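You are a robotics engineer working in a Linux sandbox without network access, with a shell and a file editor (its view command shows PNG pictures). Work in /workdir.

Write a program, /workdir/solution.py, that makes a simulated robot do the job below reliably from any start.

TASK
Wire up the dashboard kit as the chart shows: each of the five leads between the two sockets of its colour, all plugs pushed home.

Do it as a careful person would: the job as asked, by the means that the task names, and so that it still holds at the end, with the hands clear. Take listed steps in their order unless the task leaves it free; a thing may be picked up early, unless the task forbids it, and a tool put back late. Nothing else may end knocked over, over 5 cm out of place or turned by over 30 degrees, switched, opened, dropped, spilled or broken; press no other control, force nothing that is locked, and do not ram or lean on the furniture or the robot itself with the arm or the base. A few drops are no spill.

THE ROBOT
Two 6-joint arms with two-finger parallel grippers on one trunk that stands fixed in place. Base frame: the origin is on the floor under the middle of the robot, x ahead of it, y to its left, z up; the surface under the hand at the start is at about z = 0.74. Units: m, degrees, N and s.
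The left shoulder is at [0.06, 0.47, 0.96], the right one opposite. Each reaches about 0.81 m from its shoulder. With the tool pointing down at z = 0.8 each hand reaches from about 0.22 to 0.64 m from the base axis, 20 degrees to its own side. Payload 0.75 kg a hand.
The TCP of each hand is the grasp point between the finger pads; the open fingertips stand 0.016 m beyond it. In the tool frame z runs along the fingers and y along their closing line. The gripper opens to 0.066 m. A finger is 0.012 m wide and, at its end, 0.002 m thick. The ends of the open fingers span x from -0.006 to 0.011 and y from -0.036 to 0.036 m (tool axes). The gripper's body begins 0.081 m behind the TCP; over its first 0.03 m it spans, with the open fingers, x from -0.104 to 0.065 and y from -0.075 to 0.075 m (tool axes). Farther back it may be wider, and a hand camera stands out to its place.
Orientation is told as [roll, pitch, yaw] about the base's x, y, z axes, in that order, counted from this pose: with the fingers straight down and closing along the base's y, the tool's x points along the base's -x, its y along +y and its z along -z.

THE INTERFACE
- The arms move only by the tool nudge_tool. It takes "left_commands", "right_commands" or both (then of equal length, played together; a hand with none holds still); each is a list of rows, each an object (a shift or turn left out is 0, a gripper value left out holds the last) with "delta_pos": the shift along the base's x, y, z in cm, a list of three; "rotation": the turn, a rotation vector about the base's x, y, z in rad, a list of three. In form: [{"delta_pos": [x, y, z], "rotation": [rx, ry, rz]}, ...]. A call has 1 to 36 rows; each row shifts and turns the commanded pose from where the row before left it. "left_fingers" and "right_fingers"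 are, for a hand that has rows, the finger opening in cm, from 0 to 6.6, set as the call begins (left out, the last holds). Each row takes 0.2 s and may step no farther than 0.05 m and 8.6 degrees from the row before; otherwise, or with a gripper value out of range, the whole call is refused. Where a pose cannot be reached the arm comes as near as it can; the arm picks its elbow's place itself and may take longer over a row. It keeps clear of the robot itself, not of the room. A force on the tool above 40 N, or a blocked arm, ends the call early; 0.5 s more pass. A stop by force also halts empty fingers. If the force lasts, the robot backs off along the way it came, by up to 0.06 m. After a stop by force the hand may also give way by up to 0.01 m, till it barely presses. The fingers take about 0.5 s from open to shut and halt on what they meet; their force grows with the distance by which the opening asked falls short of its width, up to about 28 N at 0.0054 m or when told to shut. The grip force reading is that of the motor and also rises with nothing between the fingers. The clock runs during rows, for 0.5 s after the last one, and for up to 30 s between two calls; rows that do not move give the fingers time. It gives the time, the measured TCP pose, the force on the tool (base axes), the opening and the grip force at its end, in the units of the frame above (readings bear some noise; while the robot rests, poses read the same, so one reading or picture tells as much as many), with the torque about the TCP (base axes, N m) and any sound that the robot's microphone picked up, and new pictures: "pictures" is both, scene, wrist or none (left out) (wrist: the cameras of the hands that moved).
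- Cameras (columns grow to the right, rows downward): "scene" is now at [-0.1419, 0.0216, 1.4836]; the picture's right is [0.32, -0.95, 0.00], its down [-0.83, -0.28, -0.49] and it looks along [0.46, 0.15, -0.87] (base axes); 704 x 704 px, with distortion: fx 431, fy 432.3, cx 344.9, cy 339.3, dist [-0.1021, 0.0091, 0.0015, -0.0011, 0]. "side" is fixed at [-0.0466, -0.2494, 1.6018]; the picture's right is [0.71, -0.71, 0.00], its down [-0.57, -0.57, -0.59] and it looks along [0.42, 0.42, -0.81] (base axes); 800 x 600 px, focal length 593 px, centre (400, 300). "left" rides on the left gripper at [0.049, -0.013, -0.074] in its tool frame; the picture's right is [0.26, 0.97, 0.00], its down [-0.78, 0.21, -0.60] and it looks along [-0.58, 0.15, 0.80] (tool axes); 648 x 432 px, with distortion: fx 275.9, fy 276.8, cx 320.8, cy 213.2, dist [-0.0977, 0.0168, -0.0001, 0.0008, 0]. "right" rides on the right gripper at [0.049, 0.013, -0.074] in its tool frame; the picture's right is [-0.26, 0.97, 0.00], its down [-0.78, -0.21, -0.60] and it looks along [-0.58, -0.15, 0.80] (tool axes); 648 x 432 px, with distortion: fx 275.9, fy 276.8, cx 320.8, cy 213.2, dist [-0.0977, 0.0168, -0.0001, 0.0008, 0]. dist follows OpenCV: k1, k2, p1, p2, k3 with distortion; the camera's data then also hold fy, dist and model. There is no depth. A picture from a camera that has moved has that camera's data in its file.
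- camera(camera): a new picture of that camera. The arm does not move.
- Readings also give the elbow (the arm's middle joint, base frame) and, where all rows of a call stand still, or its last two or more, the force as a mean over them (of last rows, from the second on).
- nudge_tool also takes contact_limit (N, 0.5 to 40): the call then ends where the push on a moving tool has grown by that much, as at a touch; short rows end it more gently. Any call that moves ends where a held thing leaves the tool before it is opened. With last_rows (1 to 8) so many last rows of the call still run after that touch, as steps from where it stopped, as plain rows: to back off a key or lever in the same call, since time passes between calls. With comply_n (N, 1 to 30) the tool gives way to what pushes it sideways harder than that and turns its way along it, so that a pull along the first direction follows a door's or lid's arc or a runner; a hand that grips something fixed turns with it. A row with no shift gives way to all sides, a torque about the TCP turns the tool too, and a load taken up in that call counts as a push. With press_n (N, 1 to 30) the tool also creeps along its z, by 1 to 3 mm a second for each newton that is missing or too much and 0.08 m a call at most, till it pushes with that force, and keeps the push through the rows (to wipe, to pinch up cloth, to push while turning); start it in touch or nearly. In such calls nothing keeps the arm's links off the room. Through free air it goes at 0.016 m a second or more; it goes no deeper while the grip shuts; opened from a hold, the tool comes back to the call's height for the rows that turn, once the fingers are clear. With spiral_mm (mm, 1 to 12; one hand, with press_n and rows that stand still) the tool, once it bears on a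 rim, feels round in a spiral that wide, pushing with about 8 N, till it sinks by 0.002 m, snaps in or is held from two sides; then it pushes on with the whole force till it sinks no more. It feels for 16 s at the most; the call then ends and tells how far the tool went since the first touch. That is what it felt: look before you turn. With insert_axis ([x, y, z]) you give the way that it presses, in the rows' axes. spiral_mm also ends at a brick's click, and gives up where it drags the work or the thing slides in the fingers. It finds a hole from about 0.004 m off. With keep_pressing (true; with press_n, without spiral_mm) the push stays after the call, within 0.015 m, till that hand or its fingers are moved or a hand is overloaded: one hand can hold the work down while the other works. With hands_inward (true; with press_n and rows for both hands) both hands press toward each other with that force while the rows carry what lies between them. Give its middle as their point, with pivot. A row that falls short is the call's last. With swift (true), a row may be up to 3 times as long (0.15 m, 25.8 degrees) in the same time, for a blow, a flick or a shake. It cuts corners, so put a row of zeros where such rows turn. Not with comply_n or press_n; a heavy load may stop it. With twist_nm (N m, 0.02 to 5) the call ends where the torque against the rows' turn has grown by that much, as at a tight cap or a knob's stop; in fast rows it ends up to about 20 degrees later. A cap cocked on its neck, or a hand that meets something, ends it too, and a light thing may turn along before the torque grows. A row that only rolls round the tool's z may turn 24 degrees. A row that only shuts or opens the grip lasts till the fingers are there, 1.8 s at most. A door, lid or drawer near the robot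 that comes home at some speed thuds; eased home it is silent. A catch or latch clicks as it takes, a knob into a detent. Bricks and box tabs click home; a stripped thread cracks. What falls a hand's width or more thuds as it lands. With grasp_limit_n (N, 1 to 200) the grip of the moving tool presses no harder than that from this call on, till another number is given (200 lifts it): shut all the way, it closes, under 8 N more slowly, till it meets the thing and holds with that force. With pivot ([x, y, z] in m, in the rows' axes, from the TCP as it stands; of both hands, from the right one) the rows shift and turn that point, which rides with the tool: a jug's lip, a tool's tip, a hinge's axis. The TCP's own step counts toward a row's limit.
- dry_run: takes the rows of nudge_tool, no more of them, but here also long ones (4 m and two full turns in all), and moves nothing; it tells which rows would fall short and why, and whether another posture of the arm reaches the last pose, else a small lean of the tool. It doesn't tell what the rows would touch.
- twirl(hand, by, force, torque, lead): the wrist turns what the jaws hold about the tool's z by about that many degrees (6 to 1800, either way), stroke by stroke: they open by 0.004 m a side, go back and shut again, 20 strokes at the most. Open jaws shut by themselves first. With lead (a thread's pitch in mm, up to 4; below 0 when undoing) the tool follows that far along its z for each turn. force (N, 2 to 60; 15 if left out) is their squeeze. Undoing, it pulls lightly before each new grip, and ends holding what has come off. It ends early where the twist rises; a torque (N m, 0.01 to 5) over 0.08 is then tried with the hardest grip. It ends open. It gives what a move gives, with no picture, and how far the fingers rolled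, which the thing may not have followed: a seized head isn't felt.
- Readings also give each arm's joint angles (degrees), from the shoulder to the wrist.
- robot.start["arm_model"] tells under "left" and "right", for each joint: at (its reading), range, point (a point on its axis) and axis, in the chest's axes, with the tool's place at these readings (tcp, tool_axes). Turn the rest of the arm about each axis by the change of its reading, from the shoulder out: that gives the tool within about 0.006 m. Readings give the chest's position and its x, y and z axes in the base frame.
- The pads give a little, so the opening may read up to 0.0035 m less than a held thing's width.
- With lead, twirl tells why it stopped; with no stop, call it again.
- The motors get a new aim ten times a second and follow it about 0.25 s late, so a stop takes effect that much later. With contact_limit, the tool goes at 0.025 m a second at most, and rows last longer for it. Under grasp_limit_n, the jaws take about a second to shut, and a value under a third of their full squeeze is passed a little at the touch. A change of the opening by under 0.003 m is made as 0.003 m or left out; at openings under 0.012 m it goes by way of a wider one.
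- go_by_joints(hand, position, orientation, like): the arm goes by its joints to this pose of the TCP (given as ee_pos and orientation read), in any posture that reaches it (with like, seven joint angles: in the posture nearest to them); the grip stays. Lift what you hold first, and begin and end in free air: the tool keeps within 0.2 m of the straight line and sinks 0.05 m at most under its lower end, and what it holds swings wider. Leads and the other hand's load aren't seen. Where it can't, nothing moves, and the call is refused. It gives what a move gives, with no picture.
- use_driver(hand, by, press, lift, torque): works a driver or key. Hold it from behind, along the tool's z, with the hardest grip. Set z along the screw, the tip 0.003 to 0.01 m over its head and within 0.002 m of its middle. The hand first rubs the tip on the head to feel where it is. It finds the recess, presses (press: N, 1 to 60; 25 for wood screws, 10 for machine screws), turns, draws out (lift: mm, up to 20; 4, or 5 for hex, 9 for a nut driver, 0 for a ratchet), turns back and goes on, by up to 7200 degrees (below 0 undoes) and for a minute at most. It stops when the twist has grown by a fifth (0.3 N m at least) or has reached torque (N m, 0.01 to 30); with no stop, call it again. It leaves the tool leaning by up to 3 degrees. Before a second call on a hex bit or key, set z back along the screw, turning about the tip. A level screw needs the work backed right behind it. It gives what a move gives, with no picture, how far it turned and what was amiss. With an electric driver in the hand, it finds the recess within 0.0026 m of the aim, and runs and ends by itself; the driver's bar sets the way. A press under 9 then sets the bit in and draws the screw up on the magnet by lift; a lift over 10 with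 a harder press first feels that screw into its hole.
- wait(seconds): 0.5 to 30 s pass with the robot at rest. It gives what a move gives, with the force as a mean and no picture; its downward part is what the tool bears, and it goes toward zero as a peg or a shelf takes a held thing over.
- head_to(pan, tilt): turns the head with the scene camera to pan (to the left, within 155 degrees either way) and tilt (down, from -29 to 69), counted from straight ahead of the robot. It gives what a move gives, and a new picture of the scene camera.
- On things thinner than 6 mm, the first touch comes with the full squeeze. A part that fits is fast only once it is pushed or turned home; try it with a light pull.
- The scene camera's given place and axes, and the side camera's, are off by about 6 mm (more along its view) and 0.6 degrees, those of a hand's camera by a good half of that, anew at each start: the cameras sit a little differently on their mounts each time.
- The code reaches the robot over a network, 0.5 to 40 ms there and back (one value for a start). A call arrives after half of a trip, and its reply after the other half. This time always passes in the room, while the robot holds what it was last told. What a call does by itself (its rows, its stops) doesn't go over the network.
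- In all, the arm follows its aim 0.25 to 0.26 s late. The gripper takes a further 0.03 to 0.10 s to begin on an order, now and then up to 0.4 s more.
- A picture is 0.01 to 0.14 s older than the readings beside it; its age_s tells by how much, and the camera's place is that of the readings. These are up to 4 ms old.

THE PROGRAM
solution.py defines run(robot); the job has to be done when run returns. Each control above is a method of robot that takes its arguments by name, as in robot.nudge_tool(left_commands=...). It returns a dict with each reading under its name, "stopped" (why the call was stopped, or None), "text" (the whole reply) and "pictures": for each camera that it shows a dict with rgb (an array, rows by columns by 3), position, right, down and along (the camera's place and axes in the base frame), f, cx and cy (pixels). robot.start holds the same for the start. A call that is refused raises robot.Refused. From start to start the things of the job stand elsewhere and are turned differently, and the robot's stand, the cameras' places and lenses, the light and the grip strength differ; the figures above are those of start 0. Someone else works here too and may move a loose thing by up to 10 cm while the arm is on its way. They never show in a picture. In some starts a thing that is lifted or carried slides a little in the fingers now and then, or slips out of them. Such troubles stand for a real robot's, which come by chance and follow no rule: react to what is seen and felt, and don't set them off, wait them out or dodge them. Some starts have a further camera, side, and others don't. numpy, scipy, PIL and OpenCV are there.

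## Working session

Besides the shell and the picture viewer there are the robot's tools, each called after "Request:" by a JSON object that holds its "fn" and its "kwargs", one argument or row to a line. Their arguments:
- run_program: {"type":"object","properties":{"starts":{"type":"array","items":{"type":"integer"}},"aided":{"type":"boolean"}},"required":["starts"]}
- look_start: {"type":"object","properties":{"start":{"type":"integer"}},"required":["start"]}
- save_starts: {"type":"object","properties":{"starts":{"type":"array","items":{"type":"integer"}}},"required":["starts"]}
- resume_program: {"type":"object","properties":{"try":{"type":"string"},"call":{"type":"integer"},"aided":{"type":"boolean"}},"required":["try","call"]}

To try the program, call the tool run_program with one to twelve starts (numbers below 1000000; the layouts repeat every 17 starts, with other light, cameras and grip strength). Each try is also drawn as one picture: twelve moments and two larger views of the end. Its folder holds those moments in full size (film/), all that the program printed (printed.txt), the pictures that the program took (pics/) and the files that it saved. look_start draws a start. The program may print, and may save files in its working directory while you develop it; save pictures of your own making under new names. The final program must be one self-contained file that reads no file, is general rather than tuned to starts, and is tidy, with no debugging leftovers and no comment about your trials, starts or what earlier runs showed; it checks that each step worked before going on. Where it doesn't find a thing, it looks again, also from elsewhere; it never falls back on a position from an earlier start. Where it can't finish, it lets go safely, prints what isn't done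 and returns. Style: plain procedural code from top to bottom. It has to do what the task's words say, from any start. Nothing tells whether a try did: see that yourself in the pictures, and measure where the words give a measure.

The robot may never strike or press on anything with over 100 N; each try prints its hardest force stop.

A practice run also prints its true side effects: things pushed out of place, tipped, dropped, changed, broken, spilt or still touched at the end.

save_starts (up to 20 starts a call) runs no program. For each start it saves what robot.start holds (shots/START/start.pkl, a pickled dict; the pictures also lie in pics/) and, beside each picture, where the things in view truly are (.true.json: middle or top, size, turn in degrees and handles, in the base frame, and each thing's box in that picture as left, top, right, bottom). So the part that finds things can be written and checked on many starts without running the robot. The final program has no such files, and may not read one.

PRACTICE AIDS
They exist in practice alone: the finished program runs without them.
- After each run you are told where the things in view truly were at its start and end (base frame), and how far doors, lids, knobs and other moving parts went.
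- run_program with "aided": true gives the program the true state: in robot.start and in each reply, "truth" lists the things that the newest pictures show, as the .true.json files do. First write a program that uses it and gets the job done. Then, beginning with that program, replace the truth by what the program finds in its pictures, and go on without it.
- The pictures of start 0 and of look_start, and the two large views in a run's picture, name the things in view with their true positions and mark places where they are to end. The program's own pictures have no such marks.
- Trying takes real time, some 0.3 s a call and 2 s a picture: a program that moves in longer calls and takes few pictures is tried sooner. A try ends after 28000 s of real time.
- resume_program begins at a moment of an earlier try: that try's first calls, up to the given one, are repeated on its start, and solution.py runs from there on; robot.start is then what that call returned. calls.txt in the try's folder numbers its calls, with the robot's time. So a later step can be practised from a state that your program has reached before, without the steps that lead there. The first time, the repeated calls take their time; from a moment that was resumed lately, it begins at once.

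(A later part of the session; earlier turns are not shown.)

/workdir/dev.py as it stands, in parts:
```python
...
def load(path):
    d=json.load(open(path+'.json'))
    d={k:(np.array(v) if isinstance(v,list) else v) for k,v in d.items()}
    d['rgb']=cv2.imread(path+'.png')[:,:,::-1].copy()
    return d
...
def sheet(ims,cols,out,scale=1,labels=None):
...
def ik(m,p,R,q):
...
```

View /workdir/tmp/a.png

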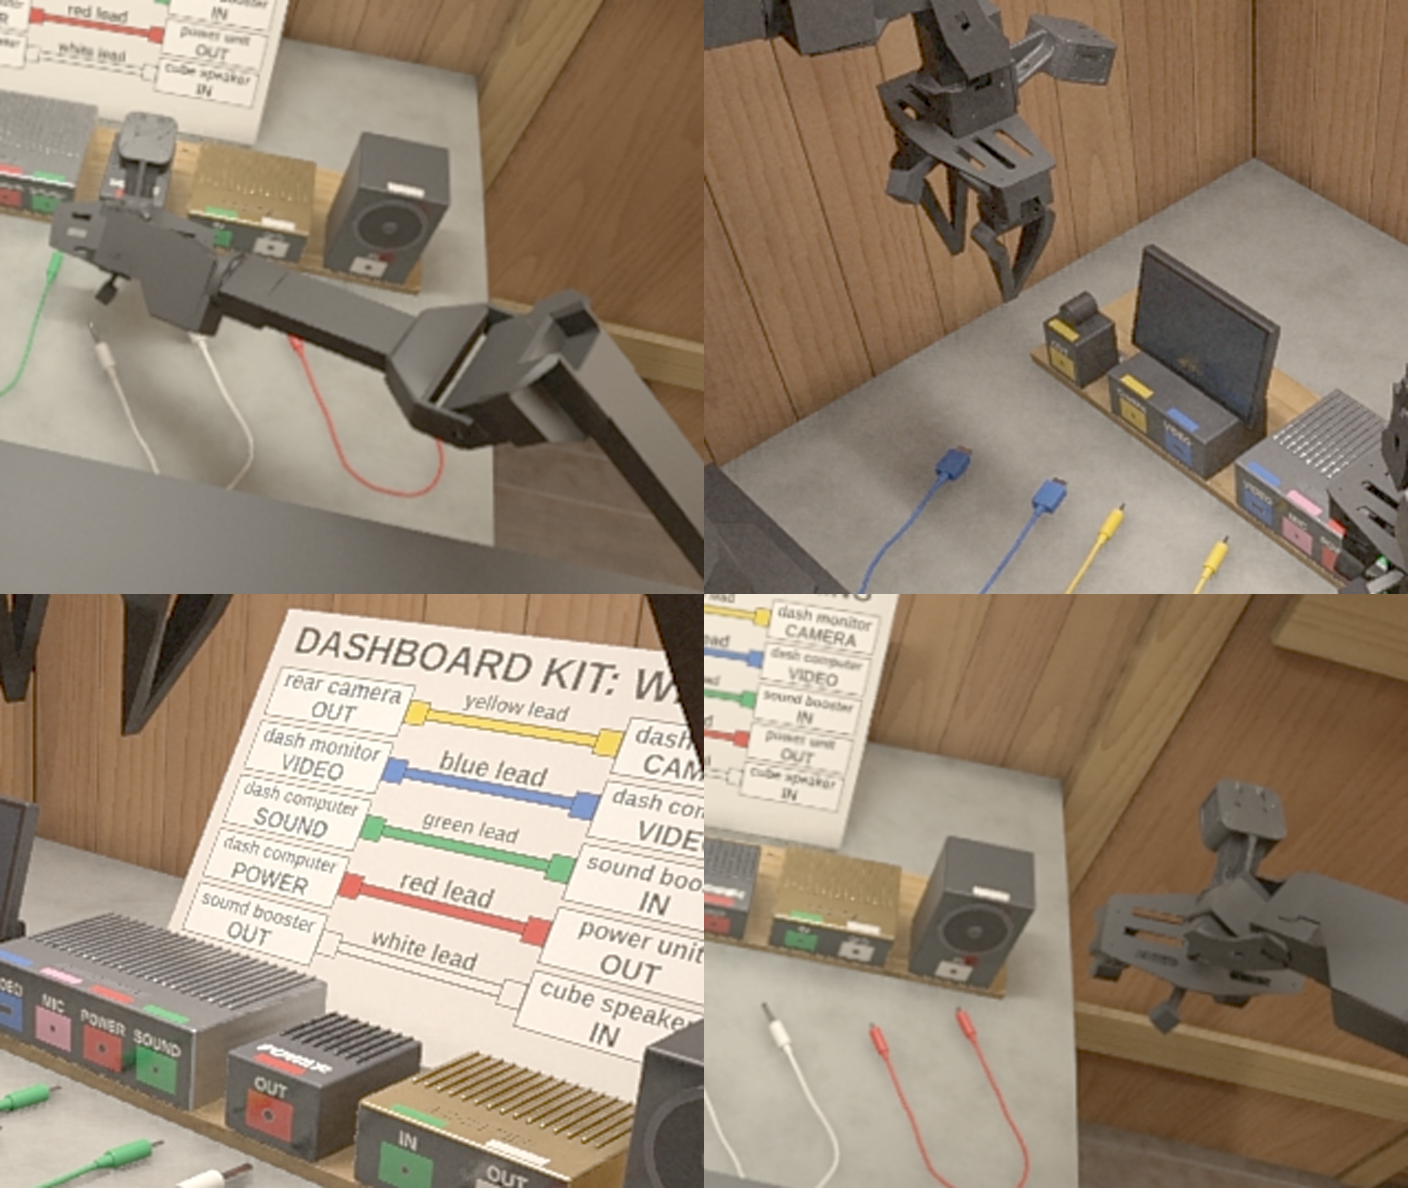

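```bash
cd /workdir; cat > exp_head.py <<'E'
import numpy as np, pickle, time
from scipy.spatial.transform import Rotation as Rot
R0=np.diag([-1.,1,-1])
LOG=[]
def pose(r,h):
    return np.array(r[h+'_ee_pos']),Rot.from_euler('xyz',r[h+'_orientation'],degrees=True).as_matrix()@R0
def ori(yaw,tilt,roll=0):
    return Rot.from_euler('xyz',[roll,-tilt,yaw],degrees=True).as_matrix()@R0
def run(robot):
    st=robot.start
    cmd={h:pose(st,h) for h in('left','right')}
    def log(name,r,**kw):
        LOG.append((name,dict({k:(v if k!='pictures' else {c:{a:b for a,b in p.items() if a!='rgb'} for c,p in v.items()}) for k,v in r.items()},**kw)))
        pickle.dump(LOG,open('log.pkl','wb'))
    def go(h,p,R,hold=0,**kw):
        p0,Q=cmd[h];d=np.array(p)-p0;w=Rot.from_matrix(R@Q.T).as_rotvec()
        n=int(max(1,np.ceil(np.linalg.norm(d)/0.03),np.ceil(np.linalg.norm(w)/0.1)))
        r=robot.nudge_tool(**{h+'_commands':[{'delta_pos':list(d*100/n),'rotation':list(w/n)}]*n+[{}]*hold},**kw)
        cmd[h]=(np.array(p),R)
        pm,Rm=pose(r,h)
        if r['stopped'] and 'measured one' in r['stopped']: cmd[h]=(pm,Rm)
        print(h,np.round(p,4),'err',np.round((pm-p)*1000,1),np.round(Rot.from_matrix(Rm@R.T).as_rotvec(degrees=True),1),r[h+'_wrist_force'],r['time'],r['stopped'],r[h+'_joint angles'],r[h+'_finger_gap'])
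        log('go',r,hand=h,cmd=(np.array(p),R))
        return r
    log('start',st)
E
cp exp_head.py solution.py; cat >> solution.py <<'E'
    go('right',[0.33,-0.35,0.97],ori(0,10))
    go('left',[0.33,0.55,0.97],ori(0,0))
    robot.head_to(pan=15,tilt=50)
    for y in (0.52,0.42,0.32,0.22,0.12):
        go('left',[0.42,y,0.85],ori(0,10),pictures='wrist')
        go('left',[0.44,y-0.02,0.795],ori(0,10),pictures='wrist')
    rng=np.random.default_rng(1)
    p=np.array([0.44,0.26,0.795])
    go('left',p,ori(0,10),pictures='wrist')
    for k in range(24):
        go('left',p+rng.uniform(-1,1,3)*0.007,ori(0,10),pictures='wrist')
    go('left',[0.33,0.55,0.97],ori(0,0))
    for y in (-0.25,-0.15,-0.05):
        go('right',[0.41,y,0.85],ori(0,25),pictures='wrist')
        go('right',[0.44,y+0.02,0.795],ori(0,25),pictures='wrist')
    go('right',[0.44,0.05,0.81],ori(0,25,20),pictures='wrist')
E
python3 -c "
from dev import *
for s in range(17): print(s,load(f'shots/{s}/pics/000_side')['position'])"
```

```text
0 [-0.0466 -0.2494  1.6018]
1 [ 0.0487 -0.6133  1.2001]
2 [ 0.4176 -0.6232  1.4025]
3 [-0.1951 -0.482   1.1748]
4 [0.0336 0.574  1.6698]
5 [-0.2312 -0.5386  1.4692]
6 [-0.2915 -0.8502  2.0638]
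7 [0.255  0.0636 1.8254]
8 [-0.1754 -0.3884  1.3738]
9 [-0.2339 -0.4497  1.1297]
10 [-0.1213 -0.902   2.0709]
11 [-0.172  -0.8498  2.1145]
12 [ 0.4724 -0.46    1.5875]
13 [ 0.4418 -0.5475  1.4542]
14 [-0.2631 -0.6005  1.6719]
15 [-0.1686 -0.7243  1.6422]
16 [-0.2318 -0.4417  1.256 ]
```

Request:
{"fn": "run_program", "kwargs": {
  "starts": [0,5,11]
}}

```text
start 0: the program ran to its end; ended at 50 s after 46 calls; force stops 0; side effects: none; picture: runs/003_start0/film.png
truly, at the start (base frame, m): yellow patch lead middle [0.32, 0.296, 0.743]; yellow lead plug middle [0.411, 0.387, 0.746], turned -68.0 degrees; yellow lead plug middle [0.448, 0.294, 0.746], turned -68.0 degrees; blue patch lead middle [0.265, 0.455, 0.743]; blue lead plug middle [0.355, 0.543, 0.746], turned -69.0 degrees; blue lead plug middle [0.391, 0.45, 0.746], turned -69.0 degrees; green patch lead middle [0.283, 0.139, 0.743]; green lead plug middle [0.391, 0.206, 0.746], turned -83.0 degrees; green lead plug middle [0.409, 0.107, 0.746], turned -81.0 degrees; red patch lead middle [0.3, -0.089, 0.743]; red lead plug middle [0.426, -0.074, 0.746], turned -106.0 degrees; red lead plug middle [0.397, -0.17, 0.746], turned -106.0 degrees; white patch lead middle [0.245, 0.129, 0.744]; white lead plug middle [0.366, 0.154, 0.747], turned -100.0 degrees; white lead plug middle [0.351, 0.054, 0.747], turned -106.0 degrees; wiring chart middle [0.769, 0.078, 0.873], turned -90.0 degrees
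truly, at the end (base frame, m): yellow patch lead middle [0.32, 0.296, 0.743]; yellow lead plug middle [0.411, 0.387, 0.746], turned -68.0 degrees; yellow lead plug middle [0.448, 0.294, 0.746], turned -68.0 degrees; blue patch lead middle [0.265, 0.455, 0.743]; blue lead plug middle [0.355, 0.543, 0.746], turned -69.0 degrees; blue lead plug middle [0.391, 0.45, 0.746], turned -69.0 degrees; green patch lead middle [0.283, 0.139, 0.743]; green lead plug middle [0.391, 0.206, 0.746], turned -83.0 degrees; green lead plug middle [0.409, 0.107, 0.746], turned -81.0 degrees; red patch lead middle [0.3, -0.089, 0.743]; red lead plug middle [0.426, -0.074, 0.746], turned -106.0 degrees; red lead plug middle [0.397, -0.17, 0.746], turned -106.0 degrees; white patch lead middle [0.245, 0.129, 0.744]; white lead plug middle [0.366, 0.154, 0.747], turned -100.0 degrees; white lead plug middle [0.351, 0.054, 0.747], turned -106.0 degrees; wiring chart middle [0.769, 0.078, 0.873], turned -90.0 degrees
[-3.9, 2.6, -1.0] 31.2 None [31.7, 26.6, 0.0, 108.1, -9.3, 37.8, 38.6] 0.0659
left [0.4401 0.2602 0.7985] err [-4.4  2.4 -4.6] [ 0.8  0.3 -0.2] [1.5, -1.2, -0.2] 31.9 None [31.5, 26.6, 0.0, 108.0, -9.3, 37.8, 38.2] 0.0659
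left [0.4351 0.2645 0.7976] err [-4.6  1.8 -8.7] [ 0.9  0.7 -0.1] [4.9, -4.0, -2.6] 32.8 None [31.4, 26.6, 0.0, 109.3, -9.2, 37.0, 38.2] 0.0659
left [0.444  0.2557 0.7992] err [-4.4  4.1 -1.8] [ 0.5 -0.2 -0.1] [-5.1, 3.1, 1.7] 33.5 None [31.6, 26.6, 0.0, 107.2, -9.2, 38.2, 38.2] 0.0659
left [0.4357 0.2541 0.8   ] err [-1.2  2.1 -4.5] [0.6 0.2 0.1] [3.4, -1.4, 0.8] 34.2 None [32.3, 26.6, 0.0, 107.5, -9.2, 38.2, 39.2] 0.0659
left [0.4451 0.2653 0.7946] err [-4.3 -0.9  1.4] [ 0.5 -0.2 -0.1] [-1.0, 1.1, 0.6] 34.9 None [30.9, 26.6, 0.0, 107.5, -9.2, 37.6, 37.6] 0.0659
left [0.4368 0.2531 0.797 ] err [-1.3  1.7 -1.3] [ 0.2 -0.3  0. ] [-0.6, 0.8, 1.3] 35.7 None [32.4, 26.6, 0.0, 107.6, -9.3, 37.6, 39.4] 0.0659
left [0.4431 0.2647 0.7919] err [-1.2 -1.5  2.6] [ 0.2 -0.6 -0.2] [2.1, -1.2, 1.7] 36.4 None [31.0, 26.8, 0.0, 107.6, -9.3, 36.9, 37.9] 0.0659
left [0.436  0.262  0.7993] err [-1.6  1.7 -8.6] [ 0.7  0.3 -0.1] [4.9, -2.0, -2.6] 37.1 None [31.5, 26.8, 0.0, 108.5, -9.3, 37.1, 38.3] 0.0659
left [0.4465 0.2551 0.7948] err [-3.7  3.5 -2.1] [ 0.4 -0.3 -0. ] [-5.8, 3.3, 0.5] 37.9 None [31.5, 27.6, 0.0, 106.5, -9.2, 37.7, 38.3] 0.0659
left [0.33 0.55 0.97] err [ 1.6 -2.6 -9.1] [-0.5  0.9 -0.2] [0.1, -0.8, -4.2] 41.0 None [-16.1, -10.3, 0.0, 120.8, 0.2, 70.5, -16.3] 0.0659
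right [ 0.41 -0.25  0.85] err [-5.3 -4.5  9.5] [0.5 0.2 0.2] [-3.7, -2.8, 0.7] 42.7 None [39.4, 11.0, 0.0, 121.3, -30.0, 31.2, 62.8] 0.0659
right [ 0.44  -0.23   0.795] err [-6.1 -3.5 11.5] [0.3 0.1 0.6] [-4.2, -3.0, 1.9] 43.9 None [39.0, 23.3, 0.0, 115.0, -36.0, 26.0, 68.8] 0.0659
right [ 0.41 -0.15  0.85] err [-5.8 -8.3 -5.5] [-1.1  1.   0.7] [0.0, -1.8, -3.9] 45.2 None [50.0, 23.3, 0.0, 104.8, -29.5, 40.4, 69.8] 0.0659
right [ 0.44  -0.13   0.795] err [-6.3 -3.8  9.2] [0.1 0.1 0.6] [-4.8, -4.4, 1.9] 46.3 None [49.1, 33.1, 0.0, 97.1, -31.4, 37.0, 71.7] 0.0659
right [ 0.41 -0.05  0.85] err [-4.8 -4.2  5.8] [ 0.3 -0.3  0.6] [-4.2, -7.9, -0.6] 47.8 None [57.9, 35.1, 0.0, 81.6, -26.9, 52.1, 71.9] 0.0659
right [ 0.44  -0.03   0.795] err [-8.  -5.2  5.7] [-0.   0.1  0.4] [-5.6, -7.1, 1.9] 48.9 None [56.5, 46.1, 0.0, 72.4, -27.0, 50.3, 71.5] 0.0659
right [0.44 0.05 0.81] err [-3.7 -4.9  3.9] [-0.2  0.1  0. ] [-5.4, -7.4, 1.9] 50.3 None [56.4, 49.0, 0.0, 66.1, -14.2, 35.3, 61.4] 0.0659

start 5: the program ran to its end; ended at 49 s after 46 calls; force stops 0; side effects: none; picture: runs/003_start5/film.png
truly, at the start (base frame, m): yellow patch lead middle [0.261, 0.366, 0.743]; yellow lead plug middle [0.388, 0.381, 0.746], turned -106.0 degrees; yellow lead plug middle [0.361, 0.285, 0.746], turned -106.0 degrees; blue patch lead middle [0.292, 0.547, 0.743]; blue lead plug middle [0.418, 0.556, 0.746], turned -109.0 degrees; blue lead plug middle [0.386, 0.462, 0.746], turned -109.0 degrees; green patch lead middle [0.324, 0.186, 0.743]; green lead plug middle [0.445, 0.23, 0.746], turned -93.0 degrees; green lead plug middle [0.441, 0.13, 0.746], turned -93.0 degrees; red patch lead middle [0.325, -0.228, 0.743]; red lead plug middle [0.407, -0.131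, 0.746], turned -64.0 degrees; red lead plug middle [0.451, -0.221, 0.746], turned -64.0 degrees; white patch lead middle [0.272, -0.045, 0.743]; white lead plug middle [0.342, 0.06, 0.747], turned -57.0 degrees; white lead plug middle [0.396, -0.024, 0.747], turned -57.0 degrees
truly, at the end (base frame, m): yellow patch lead middle [0.261, 0.366, 0.743]; yellow lead plug middle [0.388, 0.381, 0.746], turned -106.0 degrees; yellow lead plug middle [0.361, 0.285, 0.746], turned -106.0 degrees; blue patch lead middle [0.292, 0.547, 0.743]; blue lead plug middle [0.418, 0.556, 0.746], turned -109.0 degrees; blue lead plug middle [0.386, 0.462, 0.746], turned -109.0 degrees; green patch lead middle [0.324, 0.186, 0.743]; green lead plug middle [0.445, 0.23, 0.746], turned -93.0 degrees; green lead plug middle [0.441, 0.13, 0.746], turned -93.0 degrees; red patch lead middle [0.325, -0.228, 0.743]; red lead plug middle [0.407, -0.131, 0.746], turned -64.0 degrees; red lead plug middle [0.451, -0.221, 0.746], turned -64.0 degrees; white patch lead middle [0.272, -0.045, 0.743]; white lead plug middle [0.342, 0.06, 0.747], turned -57.0 degrees; white lead plug middle [0.396, -0.024, 0.747], turned -57.0 degrees; wiring chart middle [0.772, 0.149, 0.873], turned -90.0 degrees
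] 30.2 None [31.7, 26.9, 0.0, 107.7, -9.0, 38.0, 38.4] 0.0661
left [0.4401 0.2602 0.7985] err [-3.6  0.4 -5.1] [ 0.6  0.3 -0.1] [2.9, -3.0, -0.8] 31.0 None [31.7, 26.9, 0.0, 107.5, -9.0, 38.0, 38.2] 0.0661
left [0.4351 0.2645 0.7976] err [-4.3  1.3 -9.8] [ 0.9  0.9 -0.1] [4.0, -2.1, -2.4] 31.8 None [31.4, 26.9, 0.0, 109.0, -9.0, 37.1, 38.1] 0.0661
left [0.444  0.2557 0.7992] err [-4.1  3.7 -3.1] [ 0.4 -0.  -0. ] [-4.8, 3.1, 0.1] 32.5 None [31.5, 26.9, 0.0, 107.0, -9.0, 38.2, 38.1] 0.0661
left [0.4357 0.2541 0.8   ] err [-1.2  2.2 -5.6] [ 0.5  0.4 -0. ] [4.2, -1.8, -1.3] 33.2 None [32.3, 26.9, 0.0, 107.4, -9.0, 38.3, 38.9] 0.0661
left [0.4451 0.2653 0.7946] err [-3.7  0.8 -0.2] [ 0.5  0.1 -0.1] [-2.2, 0.3, 1.5] 34.0 None [30.6, 26.9, 0.0, 107.4, -8.9, 37.8, 37.1] 0.0661
left [0.4368 0.2531 0.797 ] err [-1.2  2.3 -2.7] [ 0.2 -0.  -0.1] [-0.7, 0.9, -1.4] 34.7 None [32.3, 26.9, 0.0, 107.4, -9.0, 37.7, 39.0] 0.0661
left [0.4431 0.2647 0.7919] err [-1.4 -1.2  2.1] [ 0.2 -0.4 -0.1] [2.0, -1.6, 2.1] 35.5 None [30.9, 26.9, 0.0, 107.5, -9.0, 37.1, 37.6] 0.0661
left [0.436  0.262  0.7993] err [-1.4  2.5 -9.1] [ 0.6  0.4 -0.1] [4.3, -2.7, -2.5] 36.2 None [31.3, 26.9, 0.0, 108.5, -9.0, 37.1, 37.9] 0.0661
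left [0.4465 0.2551 0.7948] err [-3.6  3.6  0.4] [ 0.2 -0.3 -0.1] [-5.3, 2.9, 1.1] 37.0 None [31.4, 27.2, 0.0, 106.6, -9.0, 37.8, 38.0] 0.0661
left [0.33 0.55 0.97] err [-1.2 -2.7 -7.4] [-0.6  1.   0. ] [0.2, 0.7, -3.7] 40.1 None [-16.3, -10.8, 0.0, 121.0, 0.3, 71.0, -16.5] 0.0661
right [ 0.41 -0.25  0.85] err [-5.4 -4.7  1.7] [-0.6  0.1 -0.3] [-4.4, -3.5, 0.7] 41.9 None [39.9, 12.4, 0.0, 121.3, -32.4, 31.4, 65.7] 0.0661
right [ 0.44  -0.23   0.795] err [-6.4 -3.3  1.3] [-0.8 -0.   0.1] [-4.0, -2.5, 2.2] 43.0 None [39.5, 25.1, 0.0, 114.6, -38.8, 26.2, 72.2] 0.0661
right [ 0.41 -0.15  0.85] err [ -4.3  -6.3 -15.3] [-1.9  0.9  0. ] [-1.4, -1.5, -2.8] 44.3 None [50.5, 25.3, 0.0, 103.8, -30.8, 40.7, 71.8] 0.0661
right [ 0.44  -0.13   0.795] err [-4.9 -4.2  0.1] [-1.   0.1  0.1] [-3.7, -4.9, 2.2] 45.5 None [49.4, 34.8, 0.0, 96.2, -32.7, 37.5, 73.1] 0.0661
right [ 0.41 -0.05  0.85] err [-0.9 -4.7 -2. ] [-0.6 -0.3 -0.1] [-5.1, -6.5, 0.7] 46.8 None [57.7, 36.6, 0.0, 80.5, -27.5, 52.6, 72.5] 0.0661
right [ 0.44  -0.03   0.795] err [-5.  -4.2 -2. ] [-1.  -0.  -0.2] [-5.3, -6.2, 2.2] 48.0 None [56.5, 48.0, 0.0, 70.4, -27.5, 51.5, 71.8] 0.0661
right [0.44 0.05 0.81] err [-1.4 -6.2 -4.5] [-1.3 -0.1 -0.9] [-5.7, -8.4, 1.0] 49.3 None [56.5, 50.4, 0.0, 65.0, -15.8, 36.2, 63.1] 0.0661

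start 11: the program ran to its end; ended at 50 s after 46 calls; force stops 0; side effects: none; picture: runs/003_start11/film.png
truly, at the start (base frame, m): yellow patch lead middle [0.312, 0.334, 0.743]; yellow lead plug middle [0.416, 0.41, 0.746], turned -77.0 degrees; yellow lead plug middle [0.439, 0.312, 0.746], turned -77.0 degrees; blue patch lead middle [0.327, 0.595, 0.743]; blue lead plug middle [0.453, 0.61, 0.746], turned -106.0 degrees; blue lead plug middle [0.425, 0.514, 0.746], turned -106.0 degrees; green patch lead middle [0.323, 0.146, 0.743]; green lead plug middle [0.439, 0.202, 0.746], turned -87.0 degrees; green lead plug middle [0.444, 0.102, 0.746], turned -87.0 degrees; red patch lead middle [0.287, -0.114, 0.743]; red lead plug middle [0.414, -0.114, 0.746], turned -113.0 degrees; red lead plug middle [0.374, -0.206, 0.746], turned -113.0 degrees; white patch lead middle [0.278, 0.028, 0.743]; white lead plug middle [0.404, 0.034, 0.747], turned -110.0 degrees; white lead plug middle [0.369, -0.06, 0.747], turned -110.0 degrees
truly, at the end (base frame, m): yellow patch lead middle [0.312, 0.334, 0.743]; yellow lead plug middle [0.416, 0.41, 0.746], turned -77.0 degrees; yellow lead plug middle [0.439, 0.312, 0.746], turned -77.0 degrees; blue patch lead middle [0.327, 0.595, 0.743]; blue lead plug middle [0.453, 0.61, 0.746], turned -106.0 degrees; blue lead plug middle [0.425, 0.514, 0.746], turned -106.0 degrees; green patch lead middle [0.323, 0.146, 0.743]; green lead plug middle [0.439, 0.202, 0.746], turned -87.0 degrees; green lead plug middle [0.444, 0.102, 0.746], turned -87.0 degrees; red patch lead middle [0.287, -0.114, 0.743]; red lead plug middle [0.414, -0.114, 0.746], turned -113.0 degrees; red lead plug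 middle [0.374, -0.206, 0.746], turned -113.0 degrees; white patch lead middle [0.278, 0.028, 0.743]; white lead plug middle [0.404, 0.034, 0.747], turned -110.0 degrees; white lead plug middle [0.369, -0.06, 0.747], turned -110.0 degrees; wiring chart middle [0.776, 0.085, 0.873], turned -88.0 degrees
 [-3.5, 2.8, -1.3] 30.9 None [31.6, 27.0, 0.0, 107.5, -9.0, 38.0, 38.3] 0.0659
left [0.4401 0.2602 0.7985] err [-2.5  0.9 -5.2] [ 0.6  0.3 -0.2] [3.1, -1.8, 0.0] 31.6 None [31.5, 27.0, 0.0, 107.4, -9.0, 38.0, 38.0] 0.0659
left [0.4351 0.2645 0.7976] err [ -4.2   0.9 -10.5] [ 0.9  0.9 -0.2] [4.2, -3.9, -2.0] 32.4 None [31.4, 27.0, 0.0, 109.0, -9.0, 37.0, 38.0] 0.0659
left [0.444  0.2557 0.7992] err [-4.1  4.3 -4.3] [ 0.4 -0.  -0.1] [-4.3, 2.9, 0.9] 33.1 None [31.5, 27.0, 0.0, 107.1, -9.0, 37.9, 38.0] 0.0659
left [0.4357 0.2541 0.8   ] err [-2.4  3.1 -7.6] [0.6 0.5 0. ] [4.3, -2.9, -1.3] 33.8 None [32.2, 27.0, 0.0, 107.7, -9.0, 38.0, 38.9] 0.0659
left [0.4451 0.2653 0.7946] err [-5.   1.  -2.1] [ 0.5  0.1 -0.1] [-1.7, 0.1, 1.3] 34.5 None [30.7, 27.0, 0.0, 107.7, -9.0, 37.4, 37.2] 0.0659
left [0.4368 0.2531 0.797 ] err [-2.3  2.4 -4.3] [ 0.3  0.1 -0. ] [-1.3, 0.1, 0.9] 35.3 None [32.4, 27.0, 0.0, 107.7, -9.1, 37.4, 39.1] 0.0659
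left [0.4431 0.2647 0.7919] err [-1.7 -0.7  0.6] [ 0.2 -0.4 -0.2] [1.3, -0.3, 2.1] 36.0 None [30.9, 27.0, 0.0, 107.7, -9.1, 36.8, 37.6] 0.0659
left [0.436  0.262  0.7993] err [ -2.3   2.9 -10.8] [ 0.7  0.5 -0.3] [3.9, -1.7, -3.5] 36.7 None [31.3, 27.0, 0.0, 108.7, -9.1, 36.9, 37.8] 0.0659
left [0.4465 0.2551 0.7948] err [-4.1  3.4 -1.1] [ 0.3 -0.3 -0.2] [-4.6, 4.4, 1.0] 37.4 None [31.4, 27.4, 0.0, 106.6, -9.1, 37.6, 37.9] 0.0659
left [0.33 0.55 0.97] err [-1.6 -2.8 -7.5] [-0.5  1.   0.1] [0.9, -0.2, -4.2] 40.5 None [-16.2, -10.9, 0.0, 121.1, 0.1, 70.9, -16.2] 0.0659
right [ 0.41 -0.25  0.85] err [-5.8 -6.2  8.2] [0.5 0.6 0.3] [-4.7, -3.6, 1.7] 42.3 None [39.0, 11.0, 0.0, 121.5, -29.2, 30.9, 61.9] 0.0659
right [ 0.44  -0.23   0.795] err [-5.9 -5.5  9.4] [0.5 0.5 0.6] [-5.4, -2.2, 1.8] 43.4 None [38.6, 23.5, 0.0, 115.1, -35.2, 25.6, 68.0] 0.0659
right [ 0.41 -0.15  0.85] err [-4.6 -8.3 -8. ] [-0.9  1.4  0.9] [0.0, -1.2, -3.7] 44.7 None [49.7, 23.7, 0.0, 104.6, -28.9, 40.0, 69.1] 0.0659
right [ 0.44  -0.13   0.795] err [-5.3 -5.6  7.6] [0.2 0.5 0.6] [-4.9, -4.7, 2.3] 45.8 None [48.8, 33.2, 0.0, 97.1, -30.8, 36.7, 71.0] 0.0659
right [ 0.41 -0.05  0.85] err [-1.7 -4.4  3.8] [0.5 0.  0.9] [-4.1, -7.2, 0.0] 47.1 None [57.4, 35.4, 0.0, 81.3, -26.3, 51.6, 71.0] 0.0659
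right [ 0.44  -0.03   0.795] err [-3.7 -4.3  5.3] [0.1 0.3 0.5] [-5.6, -6.3, 1.0] 48.3 None [56.0, 46.7, 0.0, 71.3, -26.4, 50.6, 70.4] 0.0659
right [0.44 0.05 0.81] err [-2.3 -7.7  3.4] [-0.3  0.3  0.1] [-5.9, -8.4, 1.3] 49.6 None [56.1, 48.8, 0.0, 66.6, -13.8, 35.1, 60.7] 0.0659
```

```bash
cd /workdir; ls runs
```

```text
002_start5
003_start0
003_start11
003_start5
```

```bash
cd /workdir; ls runs/003_start0/pics | grep png | tr '\n' ' '; python3 -c "
from dev import *
fs=sorted(glob.glob('runs/003_start0/pics/*left.png'))
n=[fs[i][:-4] for i in (1,2,4,6,8,9)]+[f[:-4] for f in sorted(glob.glob('runs/003_start11/pics/*right.png'))[3:7:3]]
sheet([load(k)['rgb'][::-1,::-1] for k in n],2,'tmp/a.png',1,n)
"
```

```text
000_left.png 000_right.png 000_scene.png 000_side.png 003_scene.png 004_left.png 005_left.png 006_left.png 007_left.png 009_left.png 010_left.png 011_left.png 012_left.png 013_left.png 015_left.png 016_left.png 017_left.png 018_left.png 019_left.png 021_left.png 022_left.png 023_left.png 024_left.png 025_left.png 026_left.png 027_left.png 029_left.png 030_left.png 031_left.png 032_left.png 033_left.png 034_left.png 035_left.png 037_left.png 038_left.png 039_left.png 040_left.png 041_left.png 042_left.png 043_left.png 046_right.png 047_right.png 049_right.png 050_right.png 051_right.png 052_right.png 054_right.png 
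```

View /workdir/tmp/a.png

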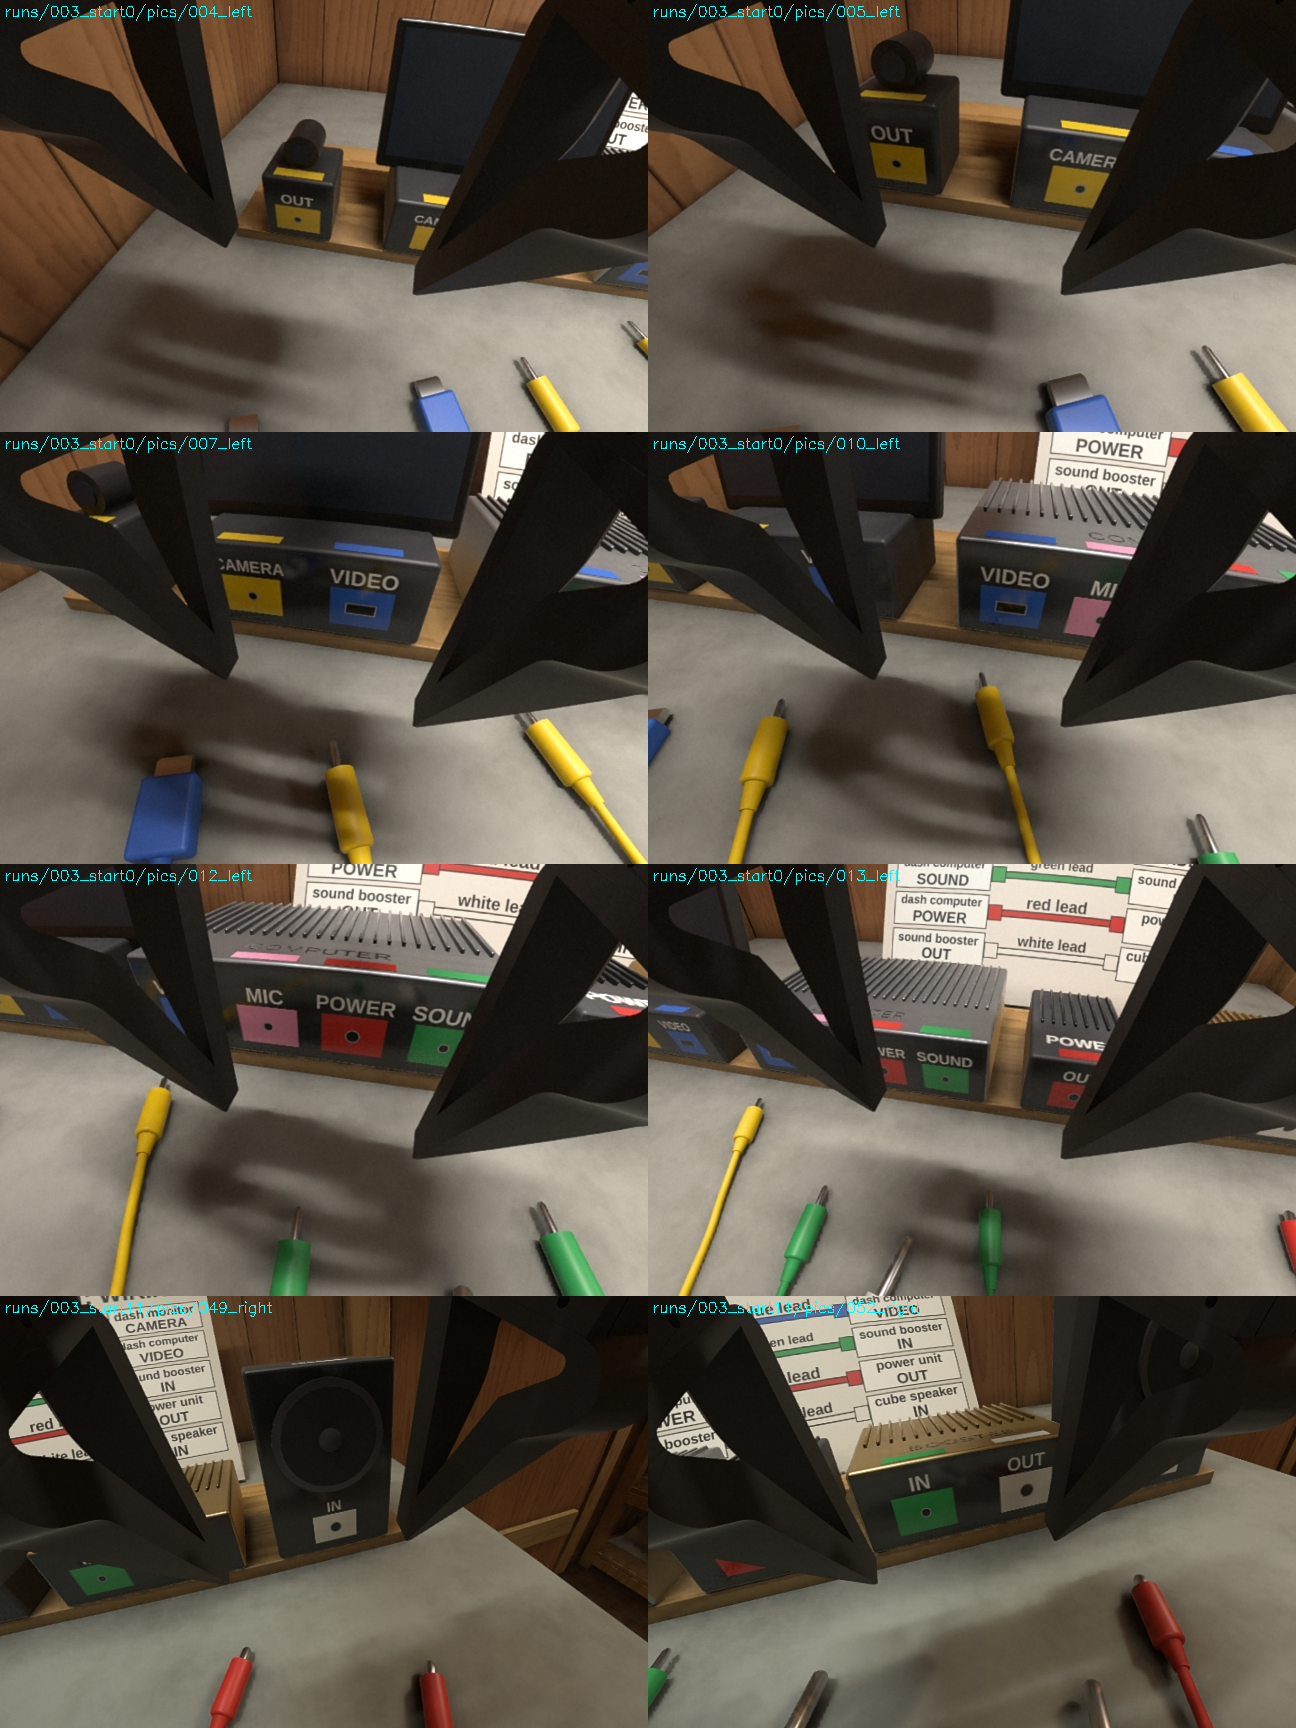

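```bash
cd /workdir; python3 -c "
from dev import *
for s in (0,11):
  L=pickle.load(open(f'runs/003_start{s}/log.pkl','rb'))
  M=L[0][1]['arm_model'];prev=None
  for n,r in L[1:]:
    h=r['hand'];q=np.array(r[h+'_joint angles'])[J]
    qc,_=ik(M[h],*r['cmd'],q);qm,_=ik(M[h],*pose(r,h),q)
    if prev is not None and (s==0 or h=='right'): print(h[0],'dcmd',' '.join('%6.2f'%x for x in qc-prev[0]),'| dq',' '.join('%6.2f'%x for x in qm-prev[1]),'| err',' '.join('%5.2f'%x for x in qm-qc))
    prev=qc,qm
"

```

```text
l dcmd -43.51   3.13  -3.61   5.08   9.32 -45.55 | dq -42.99   2.60  -2.23   4.29   7.89 -44.73 | err  0.61 -0.71 -0.21  0.09  0.63  0.38
l dcmd   7.77  20.70   2.48   2.44 -33.04   5.99 | dq   6.68  20.65   3.31   2.79 -33.48   4.79 | err -0.48 -0.75  0.62  0.44  0.19 -0.81
l dcmd   3.77  10.39  -1.77  -0.69  -8.71   4.11 | dq   4.18  10.39  -1.55  -0.78  -8.76   4.64 | err -0.08 -0.75  0.83  0.35  0.13 -0.29
l dcmd  13.70 -10.39   1.77  -4.16   8.71  16.91 | dq  13.39  -8.45   1.29  -4.45   7.73  16.80 | err -0.39  1.19  0.35  0.07 -0.84 -0.40
l dcmd   2.72  11.11  -3.09  -1.46  -7.91   4.13 | dq   2.92   9.14  -2.42  -1.58  -7.10   4.40 | err -0.19 -0.78  1.02 -0.06 -0.03 -0.13
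l dcmd  13.29  -6.76  -3.49  -2.38  11.07  14.48 | dq  13.12  -5.12  -3.07  -2.61  10.52  14.53 | err -0.37  0.86  1.44 -0.29 -0.58 -0.09
l dcmd   1.46  10.97  -4.26  -1.39  -6.53   3.03 | dq   1.83   9.32  -4.42  -1.60  -6.06   3.57 | err  0.01 -0.79  1.29 -0.50 -0.11  0.46
l dcmd  11.33  -3.11  -8.40  -0.55  12.59  10.53 | dq  11.10  -0.50  -8.78  -0.55  11.99  10.17 | err -0.22  1.82  0.91 -0.50 -0.71  0.11
l dcmd   0.48  10.44  -5.40  -0.84  -4.93   1.60 | dq   0.68   8.09  -5.08  -0.99  -4.27   2.03 | err -0.02 -0.53  1.23 -0.65 -0.06  0.54
l dcmd   9.07   0.53 -13.57   0.33  14.05   7.19 | dq   9.29   1.09 -14.09   0.11  13.73   7.14 | err  0.20  0.04  0.70 -0.87 -0.38  0.48
l dcmd  -0.12  10.19  -7.09  -0.32  -3.08   0.46 | dq   0.03   9.94  -6.80  -0.03  -2.64   0.37 | err  0.35 -0.21  0.99 -0.58  0.06  0.40
l dcmd -15.67 -15.48  29.66   0.58 -15.92 -14.31 | dq -15.54 -13.56  29.10   0.13 -16.40 -13.51 | err  0.49  1.71  0.43 -1.03 -0.42  1.20
l dcmd  -0.78   0.24   0.88  -0.04  -1.19  -0.64 | dq  -0.85  -0.09   0.82   0.05  -1.09  -0.80 | err  0.42  1.37  0.37 -0.94 -0.33  1.03
l dcmd   0.64   0.81  -2.58   0.19   1.81   0.32 | dq   0.35  -0.01  -1.58   0.13   1.17   0.10 | err  0.13  0.55  1.37 -1.01 -0.97  0.81
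l dcmd  -0.04  -0.52   0.52   0.01  -0.00  -0.05 | dq   0.04   0.03  -0.16   0.09   0.36  -0.05 | err  0.21  1.10  0.69 -0.92 -0.61  0.80
l dcmd   0.24  -1.61   3.06  -0.33  -1.41   0.63 | dq   0.15  -1.10   2.62  -0.22  -1.03   0.56 | err  0.12  1.61  0.25 -0.81 -0.24  0.74
l dcmd  -0.38   0.89  -0.78   0.06  -0.15  -0.41 | dq  -0.02  -0.05   0.04   0.06  -0.27  -0.06 | err  0.48  0.67  1.07 -0.82 -0.36  1.09
l dcmd   0.98   0.66  -1.61  -0.03   1.05   0.91 | dq   0.52  -0.01  -1.42   0.00   0.55   0.48 | err  0.02  0.00  1.26 -0.78 -0.86  0.66
l dcmd   0.05  -1.17   0.90   0.04   0.27  -0.01 | dq   0.05  -0.01   0.04  -0.07   0.25   0.10 | err  0.02  1.16  0.41 -0.89 -0.88  0.77
l dcmd  -0.46  -0.52   0.11   0.18   0.36  -0.63 | dq  -0.08  -0.04   0.06   0.20   0.52  -0.54 | err  0.40  1.64  0.36 -0.86 -0.72  0.86
l dcmd  -1.10   1.68  -1.50   0.21  -0.29  -1.24 | dq  -1.18  -0.01  -0.58   0.18   0.02  -1.26 | err  0.32 -0.05  1.28 -0.89 -0.41  0.83
l dcmd   1.65  -1.34   0.91  -0.29   0.60   1.82 | dq   1.27  -0.04   0.07  -0.17   0.07   1.59 | err -0.07  1.25  0.44 -0.77 -0.94  0.60
l dcmd  -0.18   1.06  -0.70  -0.03  -0.38  -0.12 | dq   0.04  -0.01  -0.01   0.02   0.01  -0.08 | err  0.15  0.18  1.13 -0.73 -0.55  0.64
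l dcmd  -1.10  -0.60   0.04   0.34   0.44  -1.41 | dq  -0.89   0.02  -0.04   0.05   0.12  -1.02 | err  0.36  0.79  1.05 -1.03 -0.87  1.03
l dcmd   0.91  -0.28   2.21  -0.57  -1.82   1.51 | dq   0.47  -0.03   1.72  -0.21  -1.21   0.99 | err -0.08  1.04  0.55 -0.67 -0.26  0.50
l dcmd  -0.22  -0.80   0.02   0.20   0.75  -0.45 | dq   0.04  -0.60   0.23  -0.12   0.20   0.00 | err  0.18  1.25  0.76 -0.99 -0.82  0.95
l dcmd   0.09   1.27  -2.30   0.17   1.03  -0.14 | dq  -0.03  -0.04  -1.37   0.26   0.90  -0.27 | err  0.06 -0.06  1.69 -0.90 -0.95  0.82
l dcmd  -0.34  -0.23   0.75  -0.02  -0.55  -0.27 | dq  -0.12   0.03  -0.14  -0.04   0.13  -0.30 | err  0.27  0.21  0.81 -0.92 -0.28  0.79
l dcmd  -0.15  -0.76   1.68  -0.14  -0.92   0.04 | dq  -0.12  -0.03   1.34   0.03  -0.94  -0.02 | err  0.30  0.94  0.47 -0.75 -0.29  0.73
l dcmd   0.41   1.45  -3.13   0.22   1.71   0.07 | dq   0.18  -0.02  -2.12  -0.01   1.19   0.08 | err  0.08 -0.52  1.49 -0.99 -0.82  0.74
l dcmd   0.81  -0.96   1.58  -0.29  -0.53   1.08 | dq   0.77   0.08   0.29   0.00   0.12   0.99 | err  0.04  0.52  0.19 -0.70 -0.16  0.65
l dcmd  -2.04   1.00  -0.45   0.35  -0.76  -2.23 | dq  -1.42  -0.08   0.09   0.06  -0.56  -1.64 | err  0.66 -0.57  0.73 -0.98  0.03  1.25
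l dcmd   2.07  -0.41   0.13  -0.41   0.50   2.34 | dq   1.47   0.01   0.07  -0.10  -0.15   1.74 | err  0.06 -0.14  0.67 -0.68 -0.62  0.65
l dcmd  -1.86   0.57   0.28   0.25  -1.04  -1.96 | dq  -1.43   0.19   0.01   0.02  -0.62  -1.61 | err  0.49 -0.52  0.40 -0.91 -0.20  1.00
l dcmd   0.85  -1.59   1.03  -0.09   0.65   0.86 | dq   0.48   0.02   0.85  -0.02   0.22   0.57 | err  0.11  1.09  0.22 -0.85 -0.63  0.71
l dcmd   0.05   2.29  -3.09   0.14   0.80  -0.13 | dq   0.03   0.79  -1.94  -0.01   0.49   0.03 | err  0.09 -0.41  1.37 -0.99 -0.94  0.86
l dcmd -47.92 -39.73  15.22   8.29  32.77 -54.04 | dq -47.57 -37.90  14.29   9.52  32.87 -54.74 | err  0.44  1.41  0.43  0.24 -0.84  0.16
r dcmd  56.13  25.14  -0.23 -31.86 -40.74  81.55 | dq  55.39  21.29   0.56 -30.17 -39.34  79.14 | err -0.31 -2.43  1.22  1.93  0.56 -2.26
r dcmd  -0.56  12.58  -6.89  -5.89  -4.90   6.21 | dq  -0.32  12.34  -6.39  -6.00  -5.17   6.07 | err -0.07 -2.67  1.72  1.82  0.29 -2.40
r dcmd  11.23  -2.24 -10.31   7.91  14.96  -0.22 | dq  11.07  -0.02 -10.26   6.45  14.43   1.02 | err -0.23 -0.46  1.77  0.35 -0.24 -1.16
r dcmd  -1.31  11.53  -7.90  -2.04  -3.65   1.57 | dq  -0.92   9.74  -7.63  -1.95  -3.47   1.90 | err  0.16 -2.24  2.04  0.45 -0.07 -0.82
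r dcmd   8.70   1.65 -15.74   5.33  15.82  -0.72 | dq   8.73   1.96 -15.37   4.53  14.97   0.21 | err  0.19 -1.93  2.41 -0.36 -0.93  0.11
r dcmd  -1.58  11.47 -10.27  -0.15  -1.71  -0.92 | dq  -1.43  11.06  -9.30  -0.05  -1.70  -0.55 | err  0.35 -2.34  3.38 -0.25 -0.92  0.47
r dcmd   0.24   2.17  -5.17  12.80 -15.45  -9.95 | dq  -0.06   2.93  -6.32  12.85 -14.97 -10.19 | err  0.04 -1.58  2.24 -0.20 -0.43  0.24
r dcmd  56.14  25.15  -0.23 -31.88 -40.74  81.57 | dq  55.16  21.94   0.44 -29.41 -39.95  78.06 | err -0.66 -2.43  1.41  2.69  0.36 -3.17
r dcmd  -0.56  12.58  -6.89  -5.89  -4.90   6.21 | dq  -0.41  12.50  -6.45  -5.97  -5.39   6.03 | err -0.52 -2.51  1.85  2.61 -0.13 -3.35
r dcmd  11.23  -2.24 -10.31   7.92  14.96  -0.24 | dq  11.18   0.18 -10.57   6.32  14.46   1.11 | err -0.57 -0.09  1.60  1.01 -0.63 -2.01
r dcmd  -1.31  11.53  -7.89  -2.04  -3.64   1.57 | dq  -0.98   9.49  -7.44  -1.96  -3.29   2.01 | err -0.23 -2.12  2.06  1.10 -0.27 -1.57
r dcmd   8.69   1.65 -15.74   5.34  15.82  -0.72 | dq   8.65   2.18 -15.69   4.43  14.76   0.02 | err -0.28 -1.59  2.11  0.19 -1.33 -0.83
r dcmd  -1.59  11.47 -10.27  -0.15  -1.71  -0.92 | dq  -1.38  11.31 -10.15  -0.01  -1.03  -0.67 | err -0.08 -1.74  2.22  0.34 -0.65 -0.57
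r dcmd   0.24   2.16  -5.18  12.80 -15.45  -9.95 | dq   0.02   2.13  -4.75  12.74 -15.36  -9.81 | err -0.30 -1.78  2.65  0.28 -0.56 -0.43
```

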